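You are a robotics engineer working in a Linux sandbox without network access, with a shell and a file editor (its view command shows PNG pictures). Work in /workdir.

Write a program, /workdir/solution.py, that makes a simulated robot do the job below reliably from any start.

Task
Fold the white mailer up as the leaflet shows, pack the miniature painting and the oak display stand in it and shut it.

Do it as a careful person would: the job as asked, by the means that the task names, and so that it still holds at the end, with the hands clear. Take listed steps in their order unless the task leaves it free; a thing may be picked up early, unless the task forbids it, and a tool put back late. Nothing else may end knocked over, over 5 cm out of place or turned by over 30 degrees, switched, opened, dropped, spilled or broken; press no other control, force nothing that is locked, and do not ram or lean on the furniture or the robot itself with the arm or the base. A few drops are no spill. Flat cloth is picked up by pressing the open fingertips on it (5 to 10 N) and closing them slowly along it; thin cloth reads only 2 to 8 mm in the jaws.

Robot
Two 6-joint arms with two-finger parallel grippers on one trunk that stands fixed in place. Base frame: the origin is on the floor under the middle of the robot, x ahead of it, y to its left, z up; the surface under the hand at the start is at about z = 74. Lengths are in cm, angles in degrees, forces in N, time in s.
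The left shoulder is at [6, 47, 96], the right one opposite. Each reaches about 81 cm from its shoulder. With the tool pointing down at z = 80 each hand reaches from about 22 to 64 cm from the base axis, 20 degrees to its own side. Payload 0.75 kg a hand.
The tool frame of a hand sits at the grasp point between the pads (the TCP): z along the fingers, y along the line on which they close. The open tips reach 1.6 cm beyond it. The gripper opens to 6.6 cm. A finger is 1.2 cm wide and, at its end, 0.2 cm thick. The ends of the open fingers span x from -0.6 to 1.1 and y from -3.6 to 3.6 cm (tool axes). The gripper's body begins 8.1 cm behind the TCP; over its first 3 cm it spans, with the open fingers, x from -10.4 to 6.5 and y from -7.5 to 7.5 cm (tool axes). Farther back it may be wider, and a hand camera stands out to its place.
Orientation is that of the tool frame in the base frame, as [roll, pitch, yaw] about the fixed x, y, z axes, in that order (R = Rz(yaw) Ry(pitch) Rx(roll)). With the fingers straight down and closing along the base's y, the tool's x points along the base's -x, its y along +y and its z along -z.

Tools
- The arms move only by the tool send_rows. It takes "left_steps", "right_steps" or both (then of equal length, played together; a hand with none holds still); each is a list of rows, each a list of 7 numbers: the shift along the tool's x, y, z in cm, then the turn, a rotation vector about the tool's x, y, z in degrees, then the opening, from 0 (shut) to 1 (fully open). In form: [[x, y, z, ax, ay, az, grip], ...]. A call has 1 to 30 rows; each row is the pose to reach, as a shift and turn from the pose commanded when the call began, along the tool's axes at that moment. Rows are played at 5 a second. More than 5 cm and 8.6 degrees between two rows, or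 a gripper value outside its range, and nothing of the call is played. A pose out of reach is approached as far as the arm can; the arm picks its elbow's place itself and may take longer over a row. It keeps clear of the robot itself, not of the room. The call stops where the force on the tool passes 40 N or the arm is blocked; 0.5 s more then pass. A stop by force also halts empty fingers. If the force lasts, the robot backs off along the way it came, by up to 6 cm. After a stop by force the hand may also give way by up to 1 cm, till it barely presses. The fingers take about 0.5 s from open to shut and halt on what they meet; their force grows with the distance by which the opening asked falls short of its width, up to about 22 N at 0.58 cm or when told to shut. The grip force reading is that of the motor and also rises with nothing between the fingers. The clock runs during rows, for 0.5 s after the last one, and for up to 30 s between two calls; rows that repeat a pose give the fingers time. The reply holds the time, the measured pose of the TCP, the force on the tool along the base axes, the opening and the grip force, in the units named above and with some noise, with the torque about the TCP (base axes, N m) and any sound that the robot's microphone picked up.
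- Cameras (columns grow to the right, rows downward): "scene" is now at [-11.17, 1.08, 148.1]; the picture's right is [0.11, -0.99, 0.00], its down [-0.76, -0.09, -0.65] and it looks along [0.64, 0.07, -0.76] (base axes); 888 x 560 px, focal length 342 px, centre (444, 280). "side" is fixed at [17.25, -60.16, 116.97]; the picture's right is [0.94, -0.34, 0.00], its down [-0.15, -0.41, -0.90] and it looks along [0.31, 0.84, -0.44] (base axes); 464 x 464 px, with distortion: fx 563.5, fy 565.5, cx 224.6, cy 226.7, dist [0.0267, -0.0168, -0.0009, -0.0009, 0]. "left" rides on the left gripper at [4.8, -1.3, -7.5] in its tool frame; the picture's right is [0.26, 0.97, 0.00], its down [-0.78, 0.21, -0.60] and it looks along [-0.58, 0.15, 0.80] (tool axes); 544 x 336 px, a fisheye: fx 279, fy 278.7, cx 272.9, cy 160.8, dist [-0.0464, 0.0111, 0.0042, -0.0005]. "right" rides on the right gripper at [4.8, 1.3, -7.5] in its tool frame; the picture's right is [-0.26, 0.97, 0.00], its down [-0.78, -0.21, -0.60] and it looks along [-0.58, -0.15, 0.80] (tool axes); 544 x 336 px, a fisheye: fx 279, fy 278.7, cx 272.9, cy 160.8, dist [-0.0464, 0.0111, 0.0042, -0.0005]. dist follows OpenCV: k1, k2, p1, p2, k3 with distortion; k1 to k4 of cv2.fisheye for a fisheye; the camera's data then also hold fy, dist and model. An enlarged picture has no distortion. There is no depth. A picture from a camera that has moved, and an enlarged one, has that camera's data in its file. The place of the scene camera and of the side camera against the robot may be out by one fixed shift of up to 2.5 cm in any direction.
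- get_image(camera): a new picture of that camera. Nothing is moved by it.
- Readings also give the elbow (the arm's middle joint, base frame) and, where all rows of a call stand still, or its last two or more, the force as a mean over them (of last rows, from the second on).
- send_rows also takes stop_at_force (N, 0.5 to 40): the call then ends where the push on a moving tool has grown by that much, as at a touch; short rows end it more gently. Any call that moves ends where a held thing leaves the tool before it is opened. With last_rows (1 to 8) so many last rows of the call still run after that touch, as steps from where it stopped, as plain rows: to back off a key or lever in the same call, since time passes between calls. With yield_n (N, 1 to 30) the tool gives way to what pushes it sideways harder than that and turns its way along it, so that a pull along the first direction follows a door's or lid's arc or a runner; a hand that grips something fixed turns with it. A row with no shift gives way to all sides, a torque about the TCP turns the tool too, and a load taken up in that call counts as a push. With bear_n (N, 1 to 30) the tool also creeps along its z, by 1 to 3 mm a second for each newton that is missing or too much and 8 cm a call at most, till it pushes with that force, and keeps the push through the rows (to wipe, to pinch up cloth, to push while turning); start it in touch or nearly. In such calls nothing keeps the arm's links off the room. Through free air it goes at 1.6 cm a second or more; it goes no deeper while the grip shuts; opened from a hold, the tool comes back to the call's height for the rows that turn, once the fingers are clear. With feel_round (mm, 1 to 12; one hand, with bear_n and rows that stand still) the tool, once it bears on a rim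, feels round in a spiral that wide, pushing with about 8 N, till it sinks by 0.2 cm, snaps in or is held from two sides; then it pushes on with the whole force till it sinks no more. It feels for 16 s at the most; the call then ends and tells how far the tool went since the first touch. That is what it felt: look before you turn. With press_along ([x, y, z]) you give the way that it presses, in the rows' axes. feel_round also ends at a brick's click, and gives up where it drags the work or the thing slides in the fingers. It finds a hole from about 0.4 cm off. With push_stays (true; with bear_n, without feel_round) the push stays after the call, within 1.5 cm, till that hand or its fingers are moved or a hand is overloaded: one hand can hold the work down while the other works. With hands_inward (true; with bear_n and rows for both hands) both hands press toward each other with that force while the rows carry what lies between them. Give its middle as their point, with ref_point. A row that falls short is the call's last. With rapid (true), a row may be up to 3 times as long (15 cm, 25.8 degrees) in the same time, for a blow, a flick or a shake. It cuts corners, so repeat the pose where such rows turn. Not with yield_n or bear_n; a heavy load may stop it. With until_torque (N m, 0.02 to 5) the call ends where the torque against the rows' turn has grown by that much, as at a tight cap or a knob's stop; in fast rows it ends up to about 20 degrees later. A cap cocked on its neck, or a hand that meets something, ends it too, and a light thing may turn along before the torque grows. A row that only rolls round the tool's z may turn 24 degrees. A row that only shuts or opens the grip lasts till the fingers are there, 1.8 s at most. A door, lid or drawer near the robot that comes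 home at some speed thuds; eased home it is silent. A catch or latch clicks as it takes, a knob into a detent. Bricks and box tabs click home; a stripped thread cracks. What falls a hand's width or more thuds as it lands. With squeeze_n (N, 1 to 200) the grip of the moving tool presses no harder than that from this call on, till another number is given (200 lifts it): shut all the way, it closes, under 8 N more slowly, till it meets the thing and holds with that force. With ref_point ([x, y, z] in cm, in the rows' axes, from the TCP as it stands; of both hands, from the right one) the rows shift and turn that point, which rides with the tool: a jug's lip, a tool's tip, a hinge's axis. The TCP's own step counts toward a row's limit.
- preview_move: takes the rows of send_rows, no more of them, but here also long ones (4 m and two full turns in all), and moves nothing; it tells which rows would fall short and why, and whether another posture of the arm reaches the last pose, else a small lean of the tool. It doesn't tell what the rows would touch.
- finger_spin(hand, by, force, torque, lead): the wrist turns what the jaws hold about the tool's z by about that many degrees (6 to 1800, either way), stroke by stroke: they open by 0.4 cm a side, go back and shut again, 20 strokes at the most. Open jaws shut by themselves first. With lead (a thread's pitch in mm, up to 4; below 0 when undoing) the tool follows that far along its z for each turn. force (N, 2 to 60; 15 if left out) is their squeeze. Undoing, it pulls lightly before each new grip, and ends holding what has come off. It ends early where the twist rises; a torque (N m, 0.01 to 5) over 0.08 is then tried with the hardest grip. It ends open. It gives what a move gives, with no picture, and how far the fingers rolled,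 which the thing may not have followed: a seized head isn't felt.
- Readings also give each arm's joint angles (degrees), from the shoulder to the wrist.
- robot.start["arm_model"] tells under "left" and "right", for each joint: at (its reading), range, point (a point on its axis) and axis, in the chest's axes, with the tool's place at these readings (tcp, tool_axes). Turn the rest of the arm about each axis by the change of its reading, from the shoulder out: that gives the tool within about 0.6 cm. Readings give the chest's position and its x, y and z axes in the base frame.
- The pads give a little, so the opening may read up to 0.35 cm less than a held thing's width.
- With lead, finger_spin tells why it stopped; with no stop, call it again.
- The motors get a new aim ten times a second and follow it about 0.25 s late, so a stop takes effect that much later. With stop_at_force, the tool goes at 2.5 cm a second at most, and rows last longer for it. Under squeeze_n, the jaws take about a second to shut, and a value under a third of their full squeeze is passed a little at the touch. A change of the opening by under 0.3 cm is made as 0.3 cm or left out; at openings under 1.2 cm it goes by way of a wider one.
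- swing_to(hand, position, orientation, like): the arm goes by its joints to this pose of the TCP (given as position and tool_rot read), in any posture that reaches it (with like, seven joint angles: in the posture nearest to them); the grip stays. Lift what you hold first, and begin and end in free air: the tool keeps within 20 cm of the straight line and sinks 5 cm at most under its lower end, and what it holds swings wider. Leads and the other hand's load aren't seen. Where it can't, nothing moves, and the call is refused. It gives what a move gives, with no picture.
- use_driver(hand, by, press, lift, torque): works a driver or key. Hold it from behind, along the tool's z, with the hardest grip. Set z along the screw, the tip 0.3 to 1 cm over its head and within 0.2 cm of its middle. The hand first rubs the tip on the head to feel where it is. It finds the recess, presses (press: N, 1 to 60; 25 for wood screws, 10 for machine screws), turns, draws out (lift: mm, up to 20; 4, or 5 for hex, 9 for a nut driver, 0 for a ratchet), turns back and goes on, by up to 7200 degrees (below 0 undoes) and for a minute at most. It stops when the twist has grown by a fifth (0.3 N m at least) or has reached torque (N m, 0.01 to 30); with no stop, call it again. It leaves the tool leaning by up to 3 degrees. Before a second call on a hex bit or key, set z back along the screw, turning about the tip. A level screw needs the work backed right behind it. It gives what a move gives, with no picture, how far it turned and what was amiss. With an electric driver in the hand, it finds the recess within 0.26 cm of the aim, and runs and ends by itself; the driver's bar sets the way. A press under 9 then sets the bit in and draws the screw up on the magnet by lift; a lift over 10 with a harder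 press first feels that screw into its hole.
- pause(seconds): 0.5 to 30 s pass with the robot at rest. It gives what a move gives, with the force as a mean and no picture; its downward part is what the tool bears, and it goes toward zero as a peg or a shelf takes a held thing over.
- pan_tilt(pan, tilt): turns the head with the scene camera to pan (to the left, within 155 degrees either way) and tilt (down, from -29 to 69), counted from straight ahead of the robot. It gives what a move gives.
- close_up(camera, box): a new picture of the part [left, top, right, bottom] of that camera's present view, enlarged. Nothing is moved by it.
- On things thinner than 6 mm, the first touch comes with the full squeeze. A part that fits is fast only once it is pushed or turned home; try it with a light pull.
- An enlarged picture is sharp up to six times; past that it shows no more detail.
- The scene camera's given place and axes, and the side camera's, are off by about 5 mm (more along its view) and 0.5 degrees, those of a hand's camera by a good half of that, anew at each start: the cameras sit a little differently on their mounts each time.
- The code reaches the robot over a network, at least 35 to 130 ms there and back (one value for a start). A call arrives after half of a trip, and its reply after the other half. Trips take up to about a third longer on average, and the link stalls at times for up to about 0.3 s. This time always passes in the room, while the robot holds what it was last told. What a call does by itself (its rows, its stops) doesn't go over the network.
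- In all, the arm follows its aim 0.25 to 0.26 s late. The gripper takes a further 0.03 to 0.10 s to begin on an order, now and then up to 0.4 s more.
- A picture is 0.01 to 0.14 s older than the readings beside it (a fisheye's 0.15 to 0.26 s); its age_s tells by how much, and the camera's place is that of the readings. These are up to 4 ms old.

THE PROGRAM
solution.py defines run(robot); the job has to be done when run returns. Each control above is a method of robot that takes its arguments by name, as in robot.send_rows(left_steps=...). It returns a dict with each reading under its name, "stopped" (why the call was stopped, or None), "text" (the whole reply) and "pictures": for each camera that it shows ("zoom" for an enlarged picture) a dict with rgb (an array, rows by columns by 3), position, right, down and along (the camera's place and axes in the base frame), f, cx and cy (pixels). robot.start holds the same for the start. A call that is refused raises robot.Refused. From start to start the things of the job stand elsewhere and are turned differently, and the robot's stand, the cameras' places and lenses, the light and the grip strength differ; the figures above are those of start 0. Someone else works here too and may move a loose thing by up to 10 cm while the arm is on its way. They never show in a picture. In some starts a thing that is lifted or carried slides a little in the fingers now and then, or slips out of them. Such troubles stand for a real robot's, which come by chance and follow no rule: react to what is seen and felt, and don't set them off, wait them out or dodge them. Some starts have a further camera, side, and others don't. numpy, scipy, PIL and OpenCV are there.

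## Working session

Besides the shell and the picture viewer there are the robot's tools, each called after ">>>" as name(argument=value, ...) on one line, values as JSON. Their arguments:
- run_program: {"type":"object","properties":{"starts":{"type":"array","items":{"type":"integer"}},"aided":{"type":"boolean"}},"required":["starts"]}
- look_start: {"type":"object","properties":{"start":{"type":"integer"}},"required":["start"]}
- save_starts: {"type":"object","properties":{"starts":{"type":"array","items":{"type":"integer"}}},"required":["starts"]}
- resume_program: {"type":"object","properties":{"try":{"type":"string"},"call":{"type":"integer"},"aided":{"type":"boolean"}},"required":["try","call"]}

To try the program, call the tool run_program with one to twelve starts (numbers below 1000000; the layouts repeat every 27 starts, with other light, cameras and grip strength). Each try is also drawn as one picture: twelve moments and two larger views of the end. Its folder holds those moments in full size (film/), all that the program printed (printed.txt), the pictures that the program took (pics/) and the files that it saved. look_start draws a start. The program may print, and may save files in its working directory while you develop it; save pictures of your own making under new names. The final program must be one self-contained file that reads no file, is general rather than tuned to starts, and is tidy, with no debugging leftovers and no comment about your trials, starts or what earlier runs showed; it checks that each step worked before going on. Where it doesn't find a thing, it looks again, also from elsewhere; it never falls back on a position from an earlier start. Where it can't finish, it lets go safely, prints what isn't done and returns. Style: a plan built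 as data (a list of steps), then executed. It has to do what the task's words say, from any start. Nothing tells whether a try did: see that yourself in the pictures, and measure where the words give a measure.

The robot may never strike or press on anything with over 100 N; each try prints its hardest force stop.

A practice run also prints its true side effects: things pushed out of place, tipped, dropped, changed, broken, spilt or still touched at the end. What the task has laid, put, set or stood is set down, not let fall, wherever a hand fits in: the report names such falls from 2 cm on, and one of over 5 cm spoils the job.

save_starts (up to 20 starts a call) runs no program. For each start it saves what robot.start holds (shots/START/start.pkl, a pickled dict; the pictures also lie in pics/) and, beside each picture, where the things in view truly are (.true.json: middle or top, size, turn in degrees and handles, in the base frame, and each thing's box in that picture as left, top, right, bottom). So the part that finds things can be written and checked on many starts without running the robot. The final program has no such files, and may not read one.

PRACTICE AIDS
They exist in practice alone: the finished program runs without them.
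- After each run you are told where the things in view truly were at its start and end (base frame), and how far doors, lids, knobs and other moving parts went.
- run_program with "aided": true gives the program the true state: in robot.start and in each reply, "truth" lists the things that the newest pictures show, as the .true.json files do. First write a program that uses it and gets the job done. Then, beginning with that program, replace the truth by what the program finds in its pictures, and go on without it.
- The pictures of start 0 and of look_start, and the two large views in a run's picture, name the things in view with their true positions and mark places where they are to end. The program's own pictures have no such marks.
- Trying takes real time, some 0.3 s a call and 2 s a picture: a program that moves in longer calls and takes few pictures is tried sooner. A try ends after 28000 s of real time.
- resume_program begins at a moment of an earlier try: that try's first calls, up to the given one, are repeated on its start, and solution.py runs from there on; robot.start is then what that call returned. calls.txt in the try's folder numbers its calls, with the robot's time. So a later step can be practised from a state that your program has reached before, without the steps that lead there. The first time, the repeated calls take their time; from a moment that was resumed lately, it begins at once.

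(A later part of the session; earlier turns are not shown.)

```bash
cd /workdir && cat dev/plan.py dev/eyes.py
```

```text
# ---------------------------------------------------------------- packing
LOW_GRIP = 0.45                                               # height of the fingertips beside a thing that is taken


class Job(Folder):
    load = None                                               # the thing in a hand

    def find(self, thing):
        """Where a thing lies. It is sought with the hands aside, then with them out of view, then by its hand's camera."""
        state = self.spot(thing, 'scene')
        if not state:
            self.stow()
            state = self.spot(thing, 'scene')
        for x in (34, 46, 54):
            if not state:
                self.swing(thing.hand, Aim(np.array([x, thing.parking[1], TABLE+20]), frame([0.3, 0, -1], -X)))
                state = self.spot(thing, thing.hand)
        if not state:
            raise Failed(f'the {thing.name} cannot be found')
        self.aside(*HANDS)
        return state

    def over_thing(self, state, grip, out=0., up=0., **more):
        """The aim for taking a thing, drawn back by out and raised by up; grip gives the tool's axes in the thing's frame."""
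        R = rot('z', state['yaw'])@grip
        return Aim(np.array([state['x'], state['y'], TABLE+LOW_GRIP+up])-out*R[:, 2], R, **more)

    def take(self, thing, state, grip):
        hand, arm, width = thing.hand, self.arms[thing.hand], thing.size[1]
        self.travel({hand: self.over_thing(state, grip, 8, 3)})
        for out in (8, 4):
            self.move({hand: self.over_thing(state, grip, out)}, free=True)
            seen = self.spot(thing, hand, state)
            if not seen or np.hypot(seen['x']-state['x'], seen['y']-state['y']) > 2.5:
                raise Failed(f'the {thing.name} is not where it was')
            state.update(seen, yaw=(seen['yaw']-state['yaw']+90) % 180-90+state['yaw'])
        self.move({hand: self.over_thing(state, grip, 2.2)}, free=True)
        self.move({hand: self.over_thing(state, grip)}, step=0.7)
        if arm.miss(arm.aim)[2] < -0.7:
            raise Failed(f'a finger came down on the {thing.name}')
        self.grip(hand, self.over_thing(state, grip, gap=width, bite=1.5), 16)
        self.load = thing
        self.check_grip()

    def check_grip(self):
        thing = self.load
        if abs(self.arms[thing.hand].gap-thing.size[1]+0.1) > 0.45:
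            self.load = None
            raise Failed(f'the {thing.name} is not in the hand')

    def let_go(self, gap):
        hand, self.load = self.load.hand, None
        self.move({hand: self.arms[hand].aim.eased(gap=gap, bite=0.)}, hold=2)
        self.move({hand: self.arms[hand].aim.shifted(3*UP)}, step=1.)
        self.rise(hand, height=12)

    def set_down(self):
        """Puts what is held on the table, beside the mailer."""
        hand = self.load.hand
        aim = self.arms[hand].aim.eased()
        x = SIDE[hand]*(aim.at-self.origin)@self.axes[:, 0]
        if x < 20 and self.angle('front') > 20:
            self.rise(hand, height=9)
            self.move({hand: self.beside(self.arms[hand].aim, [SIDE[hand]*(20-x), -2, 0])})
        aim = self.arms[hand].aim
        self.move({hand: aim.shifted((TABLE+LOW_GRIP-aim.at[2])*UP)}, step=1.)
        self.let_go(OPEN)

    def packing_grip(self, thing, state):
        """The grip that will lay a thing in the mailer from front to back, and how cramped it is where the thing lies."""
        grips = [rot('z', turned)@pose(SIDE[thing.hand], 0, -15, 90) for turned in (90, -90)]
        cramps = [self.arms[thing.hand].cramp(*(self.over_thing(state, grip, out) for out in (9, 0))) for grip in grips]
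        return grips[np.argmin(cramps)], min(cramps)

    def park(self, thing):
        """Moves a thing, just above the table, to where the folding leaves it alone and it is easy to take."""
        hand, state = thing.hand, self.find(thing)
        inmost = np.min(-SIDE[hand]*(np.concatenate(thing.faces(state))[:, 1]-thing.parking[1]))
        if inmost > -2 and self.packing_grip(thing, state)[1] < 0.3:
            return

        def carry(grip, turned):
            ends = [[state[k] for k in PLACE], [*thing.parking, state['yaw']+turned]]
            return [self.over_thing(dict(zip(PLACE, at)), grip, 0, 1.5, gap=thing.size[1], bite=1.5) for at in np.linspace(*ends, 12)]

        def cost(way):
            along, across, spin, turned = way
            cramp = self.arms[hand].cramp(*carry(pose(1, along, across, spin), turned))
            return cramp+abs(along)/300+abs(across)/40+abs(turned)/1000
        ways = product((0, 15, -15, 30, -30, 40, -40), (0, 10, -10), (0, 180), (-state['yaw'] % 180, -state['yaw'] % 180-180))
        *lean, turned = min(ways, key=cost)
        self.take(thing, state, pose(1, *lean))
        self.rise(hand, height=LOW_GRIP+1.5)
        path = carry(pose(1, *lean), turned)
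        self.move({hand: path}, free=True)
        self.check_grip()
        self.move({hand: path[-1].shifted(-1.5*UP)}, step=0.5)
        self.let_go(OPEN)

    def in_box(self, state):
        x, y, _ = (np.array([state['x'], state['y'], TABLE])-self.origin)@self.axes
        return abs(x) < 7.5 and abs(y) < 4

    def pack(self, thing):
        hand, s, state = thing.hand, SIDE[thing.hand], self.find(thing)
        if self.in_box(state):
            return
        if self.packing_grip(thing, state)[1] > 1:
            self.park(thing)
            self.aside(hand)
            state = self.find(thing)
        self.take(thing, state, self.packing_grip(thing, state)[0])

        def at(x, y, z):
            return self.aim([x, y, z], pose(s, 0, -15, 90), thing.size[1], bite=1.5)
        x, y = thing.seat
        self.rise(hand, height=3)
        self.check_grip()
        self.travel({hand: at(s*21, -4, 4)})
        self.check_grip()
        self.move({hand: [at(s*18, -4, 8.5), at(s*13, -3, 9)]}, step=3., free=True)
        self.confirm(hand)
        self.move({hand: at(x, -2, 8.5)}, free=True)
        self.move({hand: at(x, y, 7.5)}, step=1., free=True)
        self.check_grip()
        self.in_hand(thing)
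        self.move({hand: at(x, y, LOW_GRIP+THICK)}, step=0.7)
        if self.arms[hand].miss(self.arms[hand].aim)[2] < -1.3:
            raise Failed(f'the {thing.name} does not go down into the mailer')
        self.let_go(thing.size[1]+0.6)
        self.aside(hand)
        self.survey()
        if not self.in_box(self.find(thing)):
            raise Failed(f'the {thing.name} is not in the mailer')

    def in_hand(self, thing):
        self.picture(thing.hand)

    def retreat(self):
        """Sets down what is held and takes the hands away, the one that moved last first."""
        for hand in self.order[::-1]:
            for _ in range(3):
                try:
                    if self.load and self.load.hand == hand:
                        self.set_down()
                    self.withdraw(hand)
                    break
                except Failed as trouble:
                    print(f'Taking the {hand} hand away: {trouble}')


# ---------------------------------------------------------------- the plan
@dataclass
class Step:
    what: str
    do: Callable
    args: tuple = ()
    station: tuple = None                                     # x, y and yaw that the mailer needs for it
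    goal: dict = field(default_factory=dict)                  # the least angles at which creases have to stay after it
    also: tuple = ()                                          # other creases that it may move


PAINTING = Thing('miniature painting', (10, 5, 1.8), 0., 'left', (42, 49), (-2.6, 0.55))
STAND = Thing('oak display stand', (7, 4.2, 1.7), -0.48, 'right', (48, -25.5), (3.2, 0.8))
NEAR, TURNED, MIDDLE = (33, 1, -90), (33, 9, -65), (37.5, 4, -90)
WALLS = ('front', 'back')
TRIES = 4
PLAN = [
    Step('find the mailer', Job.begin),
    Step('move the stand clear of the folding', Job.park, (STAND,)),
    Step('move the painting clear of the folding', Job.park, (PAINTING,)),
    Step('lift the left side off the table', Job.lift_side, ('left',), NEAR, {'left inner': 15}),
    Step('lift the right side off the table', Job.lift_side, ('right',), NEAR, {'right inner': 15}),
    Step('lift the left wing off the table', Job.lift_wing, (), TURNED, {'left wing': 5}),
    Step('fold the front wall up', Job.fold_front, (), TURNED, {'front': 72}),
    Step('raise the back wall', Job.raise_back, (), TURNED, {'back': 48}),
    Step('fold the back wall up', Job.fold_back, (), MIDDLE, {'back': 76}, ('front',)),
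    Step('fold the right ears in', Job.fold_ears, ('right',), MIDDLE, {'right back ear': 75, 'right front ear': 75}, WALLS),
    Step('fold the left ears in', Job.fold_ears, ('left',), MIDDLE, {'left back ear': 75, 'left front ear': 75}, WALLS),
    Step('fold and lock the left side', Job.lock_side, ('left',), MIDDLE, {'left outer': 82}, WALLS),
    Step('fold and lock the right side', Job.lock_side, ('right',), MIDDLE, {'right outer': 82}, WALLS),
    Step('pack the painting', Job.pack, (PAINTING,), MIDDLE),
    Step('pack the stand', Job.pack, (STAND,), MIDDLE),
    Step('fold the tuck flap', Job.fold_tuck, (), MIDDLE, {'tuck': 35}, ('lid',)),
    Step('bend the right wing', Job.bend_wing, ('right',), MIDDLE, {'right wing': 58}, ('lid',)),
    Step('bend the left wing', Job.bend_wing, ('left',), MIDDLE, {'left wing': 58}, ('lid',)),
    Step('fold the wings in', Job.fold_wings, (), MIDDLE, dict.fromkeys(WINGS, 88), ('lid', 'tuck')),
    Step('shut the lid', Job.shut, (), MIDDLE, {'lid': 86})]


def carry_out(job, step):
    """Does a step, and does it again till it is seen to have worked. Tells whether it has."""
    creases = [name for name in PANELS if name in (*step.also, *step.goal)]

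    def short():
        return [f'the {name} is at {job.angle(name):.0f} degrees' for name, least in step.goal.items() if job.angle(name) < least]
    for attempt in range(TRIES):
        try:
            if attempt and job.scene:
                job.survey(creases)
            if short() or not step.goal:
                job.anchor()
                if step.station:
                    job.place(step.station)
                step.do(job, *step.args)
                job.aside(*HANDS)
                job.survey(creases)
            if short():
                raise Failed(', '.join(short()))
            return True
        except Failed as trouble:
            print(f'Try {attempt+1} to {step.what}: {trouble}')
            job.retreat()
    return False


def run(robot):
    job = Job(robot)
    for i, step in enumerate(PLAN):
        if not carry_out(job, step):
            print('Not done:', '; '.join(left.what for left in PLAN[i:]))
            return
    print('The mailer is folded, packed and shut.')


# ---------------------------------------------------------------- looking
RANGE = {'front': 96, 'back': 96, 'lid': 94, 'outer': 92, 'top': 100}       # how far a crease can stand folded, if not 120


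class Eyes(Rig):
    """Learns the mailer's place and the errors of arms and cameras from every picture and touch, by a Kalman filter.

    Its values are the mailer's x, y and yaw; each arm's six joint offsets and its camera's shift and turn; the scene camera's shift and turn."""
    PARTS = {'left': slice(3, 15), 'right': slice(15, 27), 'scene': slice(27, 33)}
    MIDDLE = np.array([36, 14, TABLE])

    def __init__(self, robot):
        super().__init__(robot)
        self.state, self.scene = {}, None
        self.mounts = {camera: np.zeros(6) for camera in self.PARTS}
        self.doubt = np.diag(np.square([0, 0, 0]+[0.8, 0.8, 0.8, 2.5, 0.8, 3, 0.08, 0.08, 0.1, 0.35, 0.35, 0.35]*2+[1.3, 1.3, 2, 0.6, 0.6, 0.6]))
        self.random = np.random.default_rng(0)

    @property
    def axes(self):
        return rot('z', self.state['yaw'])

    @property
    def origin(self):
        return np.array([self.state['x'], self.state['y'], TABLE])

    def angle(self, crease):
        return self.state.get(crease, 0.)

    def disturbed(self, moved, turned):
        self.doubt += np.diag(np.square([moved, moved, turned]+([0.03]*6+[0]*6)*2+[0]*6))

    def learn(self, slope, miss, noise):
        gain = self.doubt@slope.T@np.linalg.inv(slope@self.doubt@slope.T+noise)
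        change = gain@miss
        self.doubt = self.doubt-gain@slope@self.doubt
        self.state.update({k: self.state[k]+c for k, c in zip(PLACE, change)})
        for camera, part in self.PARTS.items():
            self.mounts[camera] += change[part][-6:]
        for hand, arm in self.arms.items():
            arm.offset = arm.offset+change[self.PARTS[hand]][:6]

    def touched(self, hand, height):
        """The finger that the hand is aimed by rests on something this high above the table."""
        arm = self.arms[hand]
        now = arm.now()
        finger = replace(now, at=now.tip(arm.aim.side), side=arm.aim.side)
        _, _, points, axes = chain(hand, arm.joints()+arm.offset)
        slope = np.zeros((1, len(self.doubt)))
        slope[0, self.PARTS[hand]][:6] = np.radians(np.cross(axes, finger.at-points))[:, 2]
        self.learn(slope, np.clip([TABLE+height-finger.outline()[:, 2].min()], -0.6, 0.6), 0.07**2)

    def picture(self, camera, at=None, half=33):
        """A hand's picture, taken at rest; or the scene camera's, enlarged about a point."""
        if camera != 'scene':
            self.wait(0.5)
            return self.call('get_image', camera=camera)['pictures'][camera]
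        at = self.origin+self.axes@[0, 5, 3] if at is None else at
        (u, v), wide = View(self.scene).pixels(at), half*self.scene['f']/np.linalg.norm(at-self.scene['position'])
        rows, columns = np.shape(self.scene['rgb'])[:2]
        box = np.clip([u-wide, v-0.63*wide, u+wide, v+0.63*wide], 0, [columns, rows]*2)
        return self.call('close_up', camera='scene', box=[int(k) for k in box])['pictures']['zoom']

    def view(self, camera, picture):
        """The picture as from the camera's true place, and how that place, against the mailer, depends on the filter's values."""
        slope, mount = np.zeros((6, len(self.doubt))), self.mounts[camera]
        if camera == 'scene':
            view = View(picture, self.MIDDLE, mount[:3], turn(mount[3:]))
            slope[:, self.PARTS[camera]] = np.eye(6)
        else:
            arm = self.arms[camera]
            (p0, R0), (p, R, points, axes) = arm.read(), chain(camera, arm.joints()+arm.offset)
            view = View(picture, p0+R0@TIP, p-p0+(R-R0)@TIP+R@mount[:3], R@turn(mount[3:])@R0.T)
            slope[:, self.PARTS[camera]] = np.block([[np.radians(np.cross(axes, view.pivot-points)).T, R, 0*R], [axes.T, 0*R, R]])
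        if self.state:
            slope[0, 0] = slope[1, 1] = slope[5, 2] = -1
            slope[:3, 2] = np.radians(np.cross(view.pivot-self.origin, UP))
        return view, slope

    def find_mount(self, hand):
        """Measures where the hand's camera sits, by the fingers in its picture."""
        view, arm = View(self.picture(hand)), self.arms[hand]
        p, R = arm.read()
        found = fit_fingers(view, p, R, arm.gap)
        if found.hits > 25:
            self.mounts[hand][:3] = [found.state[k] for k in CAMERA[:3]]@R
        else:
            self.doubt[self.PARTS[hand], self.PARTS[hand]][6:9, 6:9] = 0.3**2*np.eye(3)

    def look(self, camera, creases={}, picture=None):
        """Lays the mailer on a picture, and tells if it was there. creases names the angles to be measured, and how far each may be off."""
        view, slope = self.view(camera, picture or self.picture(camera))
        noise = np.diag(np.square([0.02]*3+[0.03]*3 if camera == 'scene' else [0.07]*3+[0.18]*3))
        expected = slope@self.doubt@slope.T+noise
        spread = np.minimum(2*np.sqrt(np.diag(expected)), [1.5]*3+[4]*3)
        shape, fits = mailer_shape(view, self.state), []
        for guess in [np.zeros(6), *self.random.multivariate_normal(np.zeros(6), expected, 20 if spread[3:5].max() > 2 else 2)]:
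            reaches = (2, 1.4)*bool(spread[3:5].max() > 2)+(1., 0.5, 0.25, 0.12)
            fits.append(shape.snap({**self.state, **dict(zip(CAMERA, guess))}, {**dict(zip(CAMERA, spread)), **creases}, reaches))
            if fits[-1].share > 0.55:
                break
        found = max(fits, key=lambda f: f.hits)
        if found.hits < 35 or found.share < 0.22:
            return False
        error = np.array([found.state.pop(k) for k in CAMERA])
        self.state = found.state
        self.learn(slope, error, noise*max(1, 110/found.hits)**2+found.doubt[:6, :6])
        return True

    def confirm(self, hand, creases={}):
        """A last look before a hand touches the mailer."""
        self.disturbed(0.3, 1)
        if not (self.look(hand, creases) or self.look('scene', creases)):
            raise Failed('the mailer is not where it was')

    def measure(self, creases):
        """Finds the mailer near where it was left, with these creases at any angle."""
        picture = self.picture('scene')
        view, state = self.view('scene', picture)[0], self.state
        still = [n for n in PANELS if not any(n in family(crease) for crease in creases)]
        state = mailer_shape(view, state, still if len(still) > 4 else PANELS).snap(state, dict(x=1., y=1., yaw=4.), (2, 1.4, 1, 0.5, 0.3)).state
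        for name in creases:
            state[name] = sweep(view, state, name, np.arange(-4, RANGE.get(name.split()[-1], 120), 1.5))
        before, self.state = self.state, state
        self.disturbed(1, 4)
        loose = {name: 3 for name in ('front', 'back', 'lid') if state.get('front' if name == 'front' else 'back', 0) > 10}
        if self.look('scene', {**loose, **dict.fromkeys(creases, 5)}, picture):
            return True
        self.state = before
        return False

    def search_mailer(self, camera):
        view = self.view(camera, self.picture(camera, self.MIDDLE+[4, 0, 0], 58))[0]
        image = card_pixels(view)
        state, _ = search(view, image, mailer_faces, {**self.state, 'x': self.MIDDLE[0], 'y': self.MIDDLE[1]}, 25, np.arange(-180, 180, 5.), 0.5)
        self.state, _ = search(view, image, mailer_faces, state, 4, state['yaw']+np.arange(-6, 7, 2))
        self.disturbed(3, 8)

    def spot(self, thing, camera, near=None):
        """Where a thing lies, or None. It is sought on the whole table, or near a state."""
        view = self.view(camera, self.picture(camera, self.MIDDLE+[4, 0, 0], 58))[0]
        state, score = search(view, thing.pixels(view), thing.faces, near or dict(x=42, y=16), 12 if near else 46, np.arange(0, 180, 10.))
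        if score > 0.4:
            state, _ = search(view, thing.pixels(view), thing.faces, state, 3, state['yaw']+np.arange(-9, 10, 3), 0.15)
            return thing.shape(view).snap(state, dict(x=0.5, y=0.5, yaw=4), (0.8, 0.4, 0.25, 0.15)).state
```

```bash
cd /workdir && cat dev/vis.py
```

```text
# ---------------------------------------------------------------- the mailer's shape
THICK = 0.3


def cut_panels():
    """name: (parent, point on the crease, way out from the crease, cut edges), all in the flat blank's frame."""
    def arc(cx, cy, r, a, b, n=5):
        return [(cx+r*cosd(t), cy+r*sind(t)) for t in np.linspace(a, b, n)]
    ear = [(8.97, 5.95), (13.75, 5.95), (14.1, 6.3), (14.1, 9.75), (11.6, 11.2), (8.97, 11.37)]
    inner = [(15.92, 5.4), (21.4, 5.07), (21.4, 4.05), (21.7, 3.95), (21.7, 2.0), (21.4, 1.9)]
    wing = [(8.18, 11.85), (9, 12), (10, 12.45), (11, 13.35), (12, 14.7), (13.1, 16.4), (13.1, 20.1), (8.18, 21.82)]
    tuck = [(7.7, 22.5), *arc(5.6, 25.7, 2.1, 0, 90)]
    panels = {
        'floor': (None, (0, 0), (0, 0), [[(-9.32, -5.65)], [(9.32, -5.65)], [(9.32, 5.65)], [(-9.32, 5.65)]]),
        'front': ('floor', (0, -5.65), (0, -1),
                  [[(8.97, -5.65)], [(8.97, -11.55), *arc(0, -11.55, 1.2, 0, 180), (-8.97, -11.55)], [(-8.97, -5.65)]]),
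        'back': ('floor', (0, 5.65), (0, 1), [[(8.97, 5.65)], [(8.97, 11.55)], [(-8.97, 11.55)], [(-8.97, 5.65)]]),
        'lid': ('back', (0, 11.55), (0, 1), [[(8.18, 11.55)], [(8.18, 22.5)], [(-8.18, 22.5)], [(-8.18, 11.55)]]),
        'tuck': ('lid', (0, 22.5), (0, 1), [tuck+[(-x, y) for x, y in tuck[::-1]]])}
    for side, s in SIDE.items():
        for name, parent, crease, cuts in (
                ('front ear', 'front', 8.99, [[(x, -y) for x, y in ear]]),
                ('back ear', 'back', 8.99, [ear]),
                ('outer', 'floor', 9.32, [[(9.32, 5.8), (15.22, 5.8)], [(15.22, -5.8), (9.32, -5.8)]]),
                ('top', f'{side} outer', 15.22, [[(15.22, 5.4), (15.92, 5.4)], [(15.92, -5.4), (15.22, -5.4)]]),
                ('inner', f'{side} top', 15.92, [inner+[(x, -y) for x, y in inner[::-1]]]),
                ('wing', 'lid', 8.18, [wing])):
            panels[f'{side} {name}'] = (parent, (s*crease, 0), (s, 0), [[(s*x, y) for x, y in cut] for cut in cuts])
    return panels


PANELS = cut_panels()
OUTLINES = {name: np.array([p for cut in cuts for p in cut], float) for name, (_, _, _, cuts) in PANELS.items()}


def rim(name, spacing=0.5):
    """Points along a panel's cut edges, and the way out of the panel at each."""
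    x, y = OUTLINES[name].T
    sense = np.sign(np.sum(x*np.roll(y, -1)-y*np.roll(x, -1)))
    points = []
    for cut in PANELS[name][3]:
        for a, b in zip(np.array(cut[:-1]), np.array(cut[1:])):
            n, d = int(round(np.linalg.norm(b-a)/spacing)), unit(b-a)
            points += [(*(a+(b-a)*(i+0.5)/n), sense*d[1], -sense*d[0]) for i in range(n)]
    return np.array(points).reshape(-1, 4)


def crease_line(name, spacing=0.5):
    """Points along the crease by which a panel hangs on its parent."""
    _, at, way, _ = PANELS[name]
    corners = OUTLINES[name][np.abs((OUTLINES[name]-at)@way) < 0.1]
    return np.linspace(corners.min(0), corners.max(0), int(np.ptp(corners, axis=0).max()/spacing))[1:-1]


RIMS = {name: rim(name) for name in PANELS}
CREASES = {name: crease_line(name) for name in PANELS if PANELS[name][0]}


def family(name):
    """A panel and all that hang on it."""
    return [name]+[n for child in PANELS if PANELS[child][0] == name for n in family(child)]


def placed(state):
    """Axes and origin of every panel, for a state with x, y, yaw and the creases' angles."""
    panels = {'floor': (rot('z', state['yaw']), np.array([state['x'], state['y'], TABLE+THICK/2]))}
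    for name, (parent, at, way, _) in PANELS.items():
        if parent:
            (R, p), at, a = panels[parent], np.array([*at, 0.]), state.get(name, 0.)
            K = np.array([[0, 0, -way[0]], [0, 0, -way[1]], [way[0], way[1], 0]])
            fold = np.eye(3)+sind(a)*K+(1-cosd(a))*K@K
            panels[name] = (R@fold, p+R@(at-fold@at))
    return panels


def over(name, points):
    """Which points, given in a panel's own frame, lie over it."""
    a, b, x, y = OUTLINES[name], np.roll(OUTLINES[name], -1, 0), points[:, :1], points[:, 1:2]
    dx, dy = (b-a).T
    crossing = ((a[:, 1] > y) != (b[:, 1] > y)) & (x < a[:, 0]+(y-a[:, 1])*dx/np.where(dy, dy, 1))
    return crossing.sum(1) % 2 == 1


def hidden(points, eye, panels, dark):
    """Which edge points the eye cannot make out: a panel hides them, or they are not dark and have a white panel behind them."""
    out = np.zeros(len(points), bool)
    for name, (R, p) in panels.items():
        a, b = (eye-p)@R, (points-p)@R
        t = a[2]/(a[2]-b[:, 2]+1e-9)
        out |= over(name, a+t[:, None]*(b-a)) & (t > 0) & ((t < 1) | ~dark) & (np.abs(b[:, 2]) > THICK)
    return out


# ---------------------------------------------------------------- pictures
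class View:
    """A picture, with its camera turned about pivot and shifted from the place that is given for it."""

    def __init__(self, picture, pivot=np.zeros(3), shift=np.zeros(3), R=np.eye(3)):
        self.rgb = np.asarray(picture['rgb'])[..., :3].astype(np.float32)
        self.pivot = pivot+shift
        self.at = self.pivot+R@(np.array(picture['position'], float)-pivot)
        self.axes = R@Rot.from_matrix(np.column_stack([picture[k] for k in ('right', 'down', 'along')])).as_matrix()
        self.f = np.array([picture['f'], picture.get('fy') or picture['f']], float)
        self.centre = np.array([picture['cx'], picture['cy']], float)
        self.fisheye = picture['dist'] if 'fish' in str(picture.get('model')) else None

    def pose(self, state):
        """The camera's place and axes, with the further errors that state may hold."""
        error = np.array([state.get(k, 0.) for k in CAMERA])
        R = turn(error[3:])
        return self.pivot+error[:3]+R@(self.at-self.pivot), R@self.axes

    def pixels(self, points, state={}):
        at, axes = self.pose(state)
        v = (np.asarray(points, float)-at)@axes
        if self.fisheye is None:
            scale = 1/np.maximum(v[..., 2], 1e-3)
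        else:
            r = np.hypot(v[..., 0], v[..., 1])+1e-9
            t = np.arctan2(r, v[..., 2])
            scale = t*(1+sum(k*t**(2*i+2) for i, k in enumerate(self.fisheye)))/r
        return v[..., :2]*scale[..., None]*self.f+self.centre

    def inside(self, px, margin=3):
        return np.all((px > margin) & (px < np.array(self.rgb.shape[1::-1])-margin), axis=-1)

    def whiteness(self):
        return cv2.GaussianBlur(self.rgb[..., [0, 2]].min(2), (0, 0), 0.8)

    def darkness(self):
        return 255-2*cv2.GaussianBlur(np.minimum(self.rgb.max(2), 125), (0, 0), 0.8)

    def colour(self):
        """How much redder and bluer than the blue table each pixel is, against its green."""
        logs = np.log(cv2.GaussianBlur(self.rgb, (0, 0), 0.8)+10)
        tint = logs[..., [0, 2]]-logs[..., 1:2]
        cool = (tint[..., 1]-tint[..., 0])*(self.rgb[..., 2] > 60)
        return np.moveaxis(tint-np.median(tint[cool > np.percentile(cool, 96)-0.12], axis=0), -1, 0)


def sample(image, px):
    px = (px-0.5).astype(np.float32)
    return cv2.remap(image, px[..., 0], px[..., 1], cv2.INTER_LINEAR, borderMode=cv2.BORDER_REPLICATE)


@dataclass
class Shape:
    """Something in a view that is lighter in image than floor and than its surround.

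    edges(state, sight) gives points on its edges and, if sight is set, the way out of it and along the edge at each, and which show."""
    view: View
    image: np.ndarray
    floor: float
    edges: Callable

    def across(self, state, reach, n=41):
        """How the image drops along short lines across the edges."""
        view = self.view
        points, out, along, shown = self.edges(state, True)
        px = view.pixels(points, state)
        tangent = view.pixels(points+0.1*along, state)-px
        normal = tangent[:, ::-1]*[1, -1]/(np.linalg.norm(tangent, axis=1, keepdims=True)+1e-9)
        widen = np.sum((view.pixels(points+0.1*out, state)-px)*normal, 1)/0.1
        normal *= np.sign(widen)[:, None]
        scale = view.f[0]/np.linalg.norm(points-view.pose(state)[0], axis=1)
        steps = np.linspace(-1, 1, n)*np.maximum(reach*scale, 3)[:, None]
        line = px[:, None]+steps[..., None]*normal[:, None]
        gap = np.maximum(1.2, 0.03*scale)[:, None, None]*normal[:, None]
        inner, outer = (sum(sample(self.image, line+s*gap+k*tangent[:, None]) for k in (-1.5, 0, 1.5))/3 for s in (-1, 1))
        drop = (inner-outer)/(inner+20)*(inner > self.floor)
        return px, normal, scale, steps, drop, shown & view.inside(px) & (np.abs(widen) > 0.12*scale)

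    def score(self, state, taken):
        """How well the edges show, leaving out those that fall on the pixels taken by other edges."""
        px, _, scale, _, drop, shown = self.across(state, 0.22, 9)
        free = np.linalg.norm(px[:, None]-taken, axis=2).min(1) > 0.35*scale
        return np.sum(np.minimum(drop.max(1), 0.2)[shown & free]-0.07)

    def snap(self, state, spread, reaches):
        """Moves the values named in spread (their likely errors) till the edges lie on those in the picture."""
        keys, sigma = list(spread), np.array(list(spread.values()), float)
        value = first = np.array([state.get(k, 0.) for k in keys])

        def at(values):
            return {**state, **dict(zip(keys, values))}

        def misses(values):
            now = at(values)
            return (np.sum((self.view.pixels(self.edges(now, False), now)-target)*normal, 1)/scale)[good]
        for reach in reaches:
            px, normal, scale, steps, drop, shown = self.across(at(value), reach)
            n = drop.shape[1]
            best = np.argmax(drop*(1-0.3*np.linspace(-1, 1, n)**2), 1)
            peak = drop[np.arange(len(px)), best]
            weight = np.clip(drop-0.7*peak[:, None], 0, None)*(np.abs(np.arange(n)-best[:, None]) <= 6)+1e-12
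            good = shown & (peak > 0.12) & (best > 0) & (best < n-1)
            target = px+((weight*steps).sum(1)/weight.sum(1))[:, None]*normal
            miss, step = misses(value), np.zeros(len(keys))
            slope = np.column_stack([(misses(value+d)-miss)/0.01 for d in np.diag(sigma*0.01)])
            for tolerance in reach*np.array([0.5, 0.3, 0.2, 0.2, 0.2]):
                w = 1/(1+((miss+slope@step)/tolerance)**2)**2/(3*tolerance)**2
                firmness = slope.T@(slope*w[:, None])+np.eye(len(keys))
                step = -np.linalg.solve(firmness, slope.T@(w*miss)+(value-first)/sigma)
            value = value+step*sigma
        hits = np.sum(np.abs(misses(value)) < 0.09)
        return Fit(at(value), np.linalg.inv(firmness)*np.outer(sigma, sigma), hits, hits/max(shown.sum(), 20))


@dataclass
class Fit:
    state: dict
    doubt: np.ndarray           # covariance of the values that were moved
    hits: int                   # edge points that were found
    share: float                # the same, as a share of those that should show


def mailer_shape(view, state, names=tuple(PANELS)):
    """The cut edges of these panels, and those of their folded creases that stand out against the background."""
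    walled = [f'{side} {part}' for side in SIDE if state.get(f'{side} top', 0) > 60 for part in ('front ear', 'back ear', 'inner')]
    cut = [n for n in names if n not in walled]
    folded = [n for n in cut if n in CREASES and state.get(n, 0) > 35]
    image, lift = view.whiteness(), {}

    def edges(now, sight):
        panels, eye = placed(now), view.pose(now)[0]
        points = np.concatenate([line[n][:, :2]@panels[n][0].T[:2]+panels[n][1] for line, some in ((RIMS, cut), (CREASES, folded)) for n in some])
        if not sight:
            return points+lift['all']
        parts = []
        for n in cut:
            R, p = panels[n]
            out, face = RIMS[n][:, 2:]@R.T[:2], np.sign((eye-p)@R[:, 2])*R[:, 2]
            ray = eye-p-RIMS[n][:, :2]@R.T[:2]
            dark = np.sum(out*ray, 1) > 0.25*np.linalg.norm(ray, axis=1)                          # the cut face shows
            parts.append((0*out+face, out-dark[:, None]*face, np.cross(out, R[:, 2]), np.ones(len(out), bool), dark))
        for n in folded:
            (parent, _, way, _), (R, p) = PANELS[n], panels[n]
            leaves = np.array([R[:, :2]@way, -panels[parent][0][:, :2]@way])
            along = np.cross(leaves[0], R[:, 2])
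            out = unit(np.cross(along, p+R[:, :2]@CREASES[n][0]-eye))
            out, each = -out*np.sign(leaves[0]@out), np.ones((len(CREASES[n]), 1))
            gap = parent == 'lid' and now.get('lid', 0) > 75                                     # the dark inside shows beside it
            parts.append((each*out, each*out, each*along, each[:, 0]*(leaves@out).max() < -0.08+gap, each[:, 0]*gap > 0))
        face, out, along, shown, dark = (np.concatenate(v) for v in zip(*parts))
        lift['all'] = face*THICK/2
        return points+lift['all'], out, along, shown & ~hidden(points+lift['all'], eye, panels, dark)
    return Shape(view, image, 70, edges)


def mailer_faces(state):
    return [OUTLINES[name]@R.T[:2]+p for name, (R, p) in placed(state).items()]


def sweep(view, state, name, angles):
    """The angle of a crease at which its panels' edges show best."""
    shape = mailer_shape(view, {**state, name: max(angles)}, family(name))
    others, *_, shown = mailer_shape(view, state, [n for n in PANELS if n not in family(name)]).edges(state, True)
    scores = np.array([shape.score({**state, name: a}, view.pixels(others[shown])) for a in angles])
    scores += 0.4*(np.abs(angles-state.get(name, 0)) < 12)
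    return angles[(scores > scores.max()-0.3) & (np.abs(angles-angles[scores.argmax()]) < 15)].mean()


def search(view, image, faces, state, reach, yaws, grain=0.3):
    """Where within reach a thing's outline best covers the light part of image. Gives its state and a score of up to 1."""
    eye, centre = view.at, np.array([state['x'], state['y']])

    def cast(yaw):
        return [eye[:2]+(f[:, :2]-eye[:2])*(eye[2]-TABLE)/(eye[2]-f[:, 2:])-centre for f in faces({**state, 'yaw': yaw})]
    size, n = int(max(np.abs(np.concatenate(cast(yaw))).max()+2.5 for yaw in yaws)/grain), int(reach/grain)
    x, y = np.meshgrid(*(c+grain*np.arange(-size-n, size+n+1) for c in centre))
    px = view.pixels(np.stack([x, y, 0*x+TABLE], -1))
    flat, best = (sample(image, px)*view.inside(px)).astype(np.float32), (state, -1)
    for yaw in yaws:
        mask = np.zeros((2*size+1, 2*size+1), np.uint8)
        for face in cast(yaw):
            cv2.fillPoly(mask, [np.round(face/grain+size).astype(np.int32)], 1)
        ring = cv2.dilate(mask, cv2.getStructuringElement(cv2.MORPH_ELLIPSE, (13, 13)))-mask
        _, score, _, at = cv2.minMaxLoc(cv2.matchTemplate(flat, (mask/mask.sum()-ring/ring.sum()).astype(np.float32), cv2.TM_CCORR))
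        if score > best[1]:
            best = {**state, 'x': centre[0]+grain*(at[0]-n), 'y': centre[1]+grain*(at[1]-n), 'yaw': yaw}, score
    return best


def card_pixels(view):
    """1 for white card, 0 for other things, and between the two where the dark robot hides the table."""
    red, _ = view.colour()
    return 0.5+(np.clip((0.13-np.abs(red-0.19))/0.07, 0, 1)-0.5)*np.clip((view.rgb.max(2)-70)/25, 0, 1)


def fit_fingers(view, tcp, R, gap):
    """How far the hand camera sits from its given place, in base axes, by the outline of the fingertips."""
    points, out, along = [], [], []
    for s in (-1, 1):
        near, far, back = np.array([0.85, s*gap/2, TIP[2]]), np.array([-0.19, s*gap/2, TIP[2]]), np.array([0.85, s*(gap/2+0.08), TIP[2]])
        flank, ridge = np.array([-0.32, s*0.08, -1]), np.array([0.19, s*0.47, -1])
        for a, b, way, n in ((0.8*near+0.2*far, 0.8*far+0.2*near, [0, 0, 1], 8), (far+0.3*flank, far+2.2*flank, [-1, -s, 0], 12),
                             (back+0.3*ridge, back+2.2*ridge, [1, s, 0], 12)):
            points, out, along = points+list(np.linspace(a, b, n)), out+[unit(way)]*n, along+[unit(b-a)]*n
    points, out, along = np.array(points)@R.T+tcp, np.array(out)@R.T, np.array(along)@R.T
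    shape = Shape(view, view.darkness(), 80, lambda now, sight: (points, out, along, True) if sight else points)
    shifts = np.stack(np.meshgrid(*[np.arange(-0.7, 0.71, 0.07)]*3), -1).reshape(-1, 1, 3)
    inner, outer = (sample(shape.image, view.pixels(points+s*0.12*out-shifts)) for s in (-1, 1))
    guess = dict(zip(CAMERA, shifts[np.argmax(np.minimum(inner-outer, 60).mean(1)), 0]))
    return shape.snap(guess, dict.fromkeys(guess, 0.3), (0.25, 0.12, 0.08))


# ---------------------------------------------------------------- the things to be packed
@dataclass
class Thing:
    name: str
    size: tuple                 # length, width, height
    blue: float                 # its colour, as View.colour gives it
    hand: str
    parking: tuple              # a place on the table, clear of the folding
    seat: tuple                 # its place in the mailer

    def pose(self, state):
        return (np.array([state['x'], state['y'], state.get('z', TABLE+self.size[2]/2)]),
                rot('z', state['yaw'])@rot('y', state.get('pitch', 0.))@rot('x', state.get('roll', 0.)))

    def faces(self, state):
        p, R = self.pose(state)
        square = np.array([[s, 1, 1, s, 1, -1, s, -1, -1, s, -1, 1] for s in (-1, 1)]).reshape(2, 4, 3)
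        return [p+np.roll(face, k, 1)*self.size/2@R.T for k in range(3) for face in square]

    def pixels(self, view):
        red, blue = view.colour()
        return np.clip((red-0.21)/0.07, 0, 1)*np.clip((0.33-np.abs(blue-self.blue))/0.1, 0, 1)

    def shape(self, view):
        """The outline of the thing as a block."""
        axes, size, ridges = np.eye(3), np.array(self.size), []
        for k, a, b in product(range(3), (-1, 1), (-1, 1)):
            one, other = a*axes[k-1], b*axes[k-2]
            ridges += [((one+other)*size/2+t*axes[k], one, other, axes[k]) for t in np.arange(0.2-size[k]/2, size[k]/2, 0.3)]
        local, one, other, along = np.array(ridges).transpose(1, 0, 2)

        def edges(now, sight):
            p, R = self.pose(now)
            if not sight:
                return p+local@R.T
            ray = (view.pose(now)[0]-p)@R-local
            facing = [np.sum(ray*normal, 1, keepdims=True) for normal in (one, other)]
            out = one*np.abs(facing[1])+other*np.abs(facing[0])
            return p+local@R.T, out/np.linalg.norm(out, axis=1, keepdims=True)@R.T, along@R.T, (facing[0]*facing[1])[:, 0] < 0
        return Shape(view, np.clip(50+250*view.colour()[0], 0, 130), 90, edges)
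```

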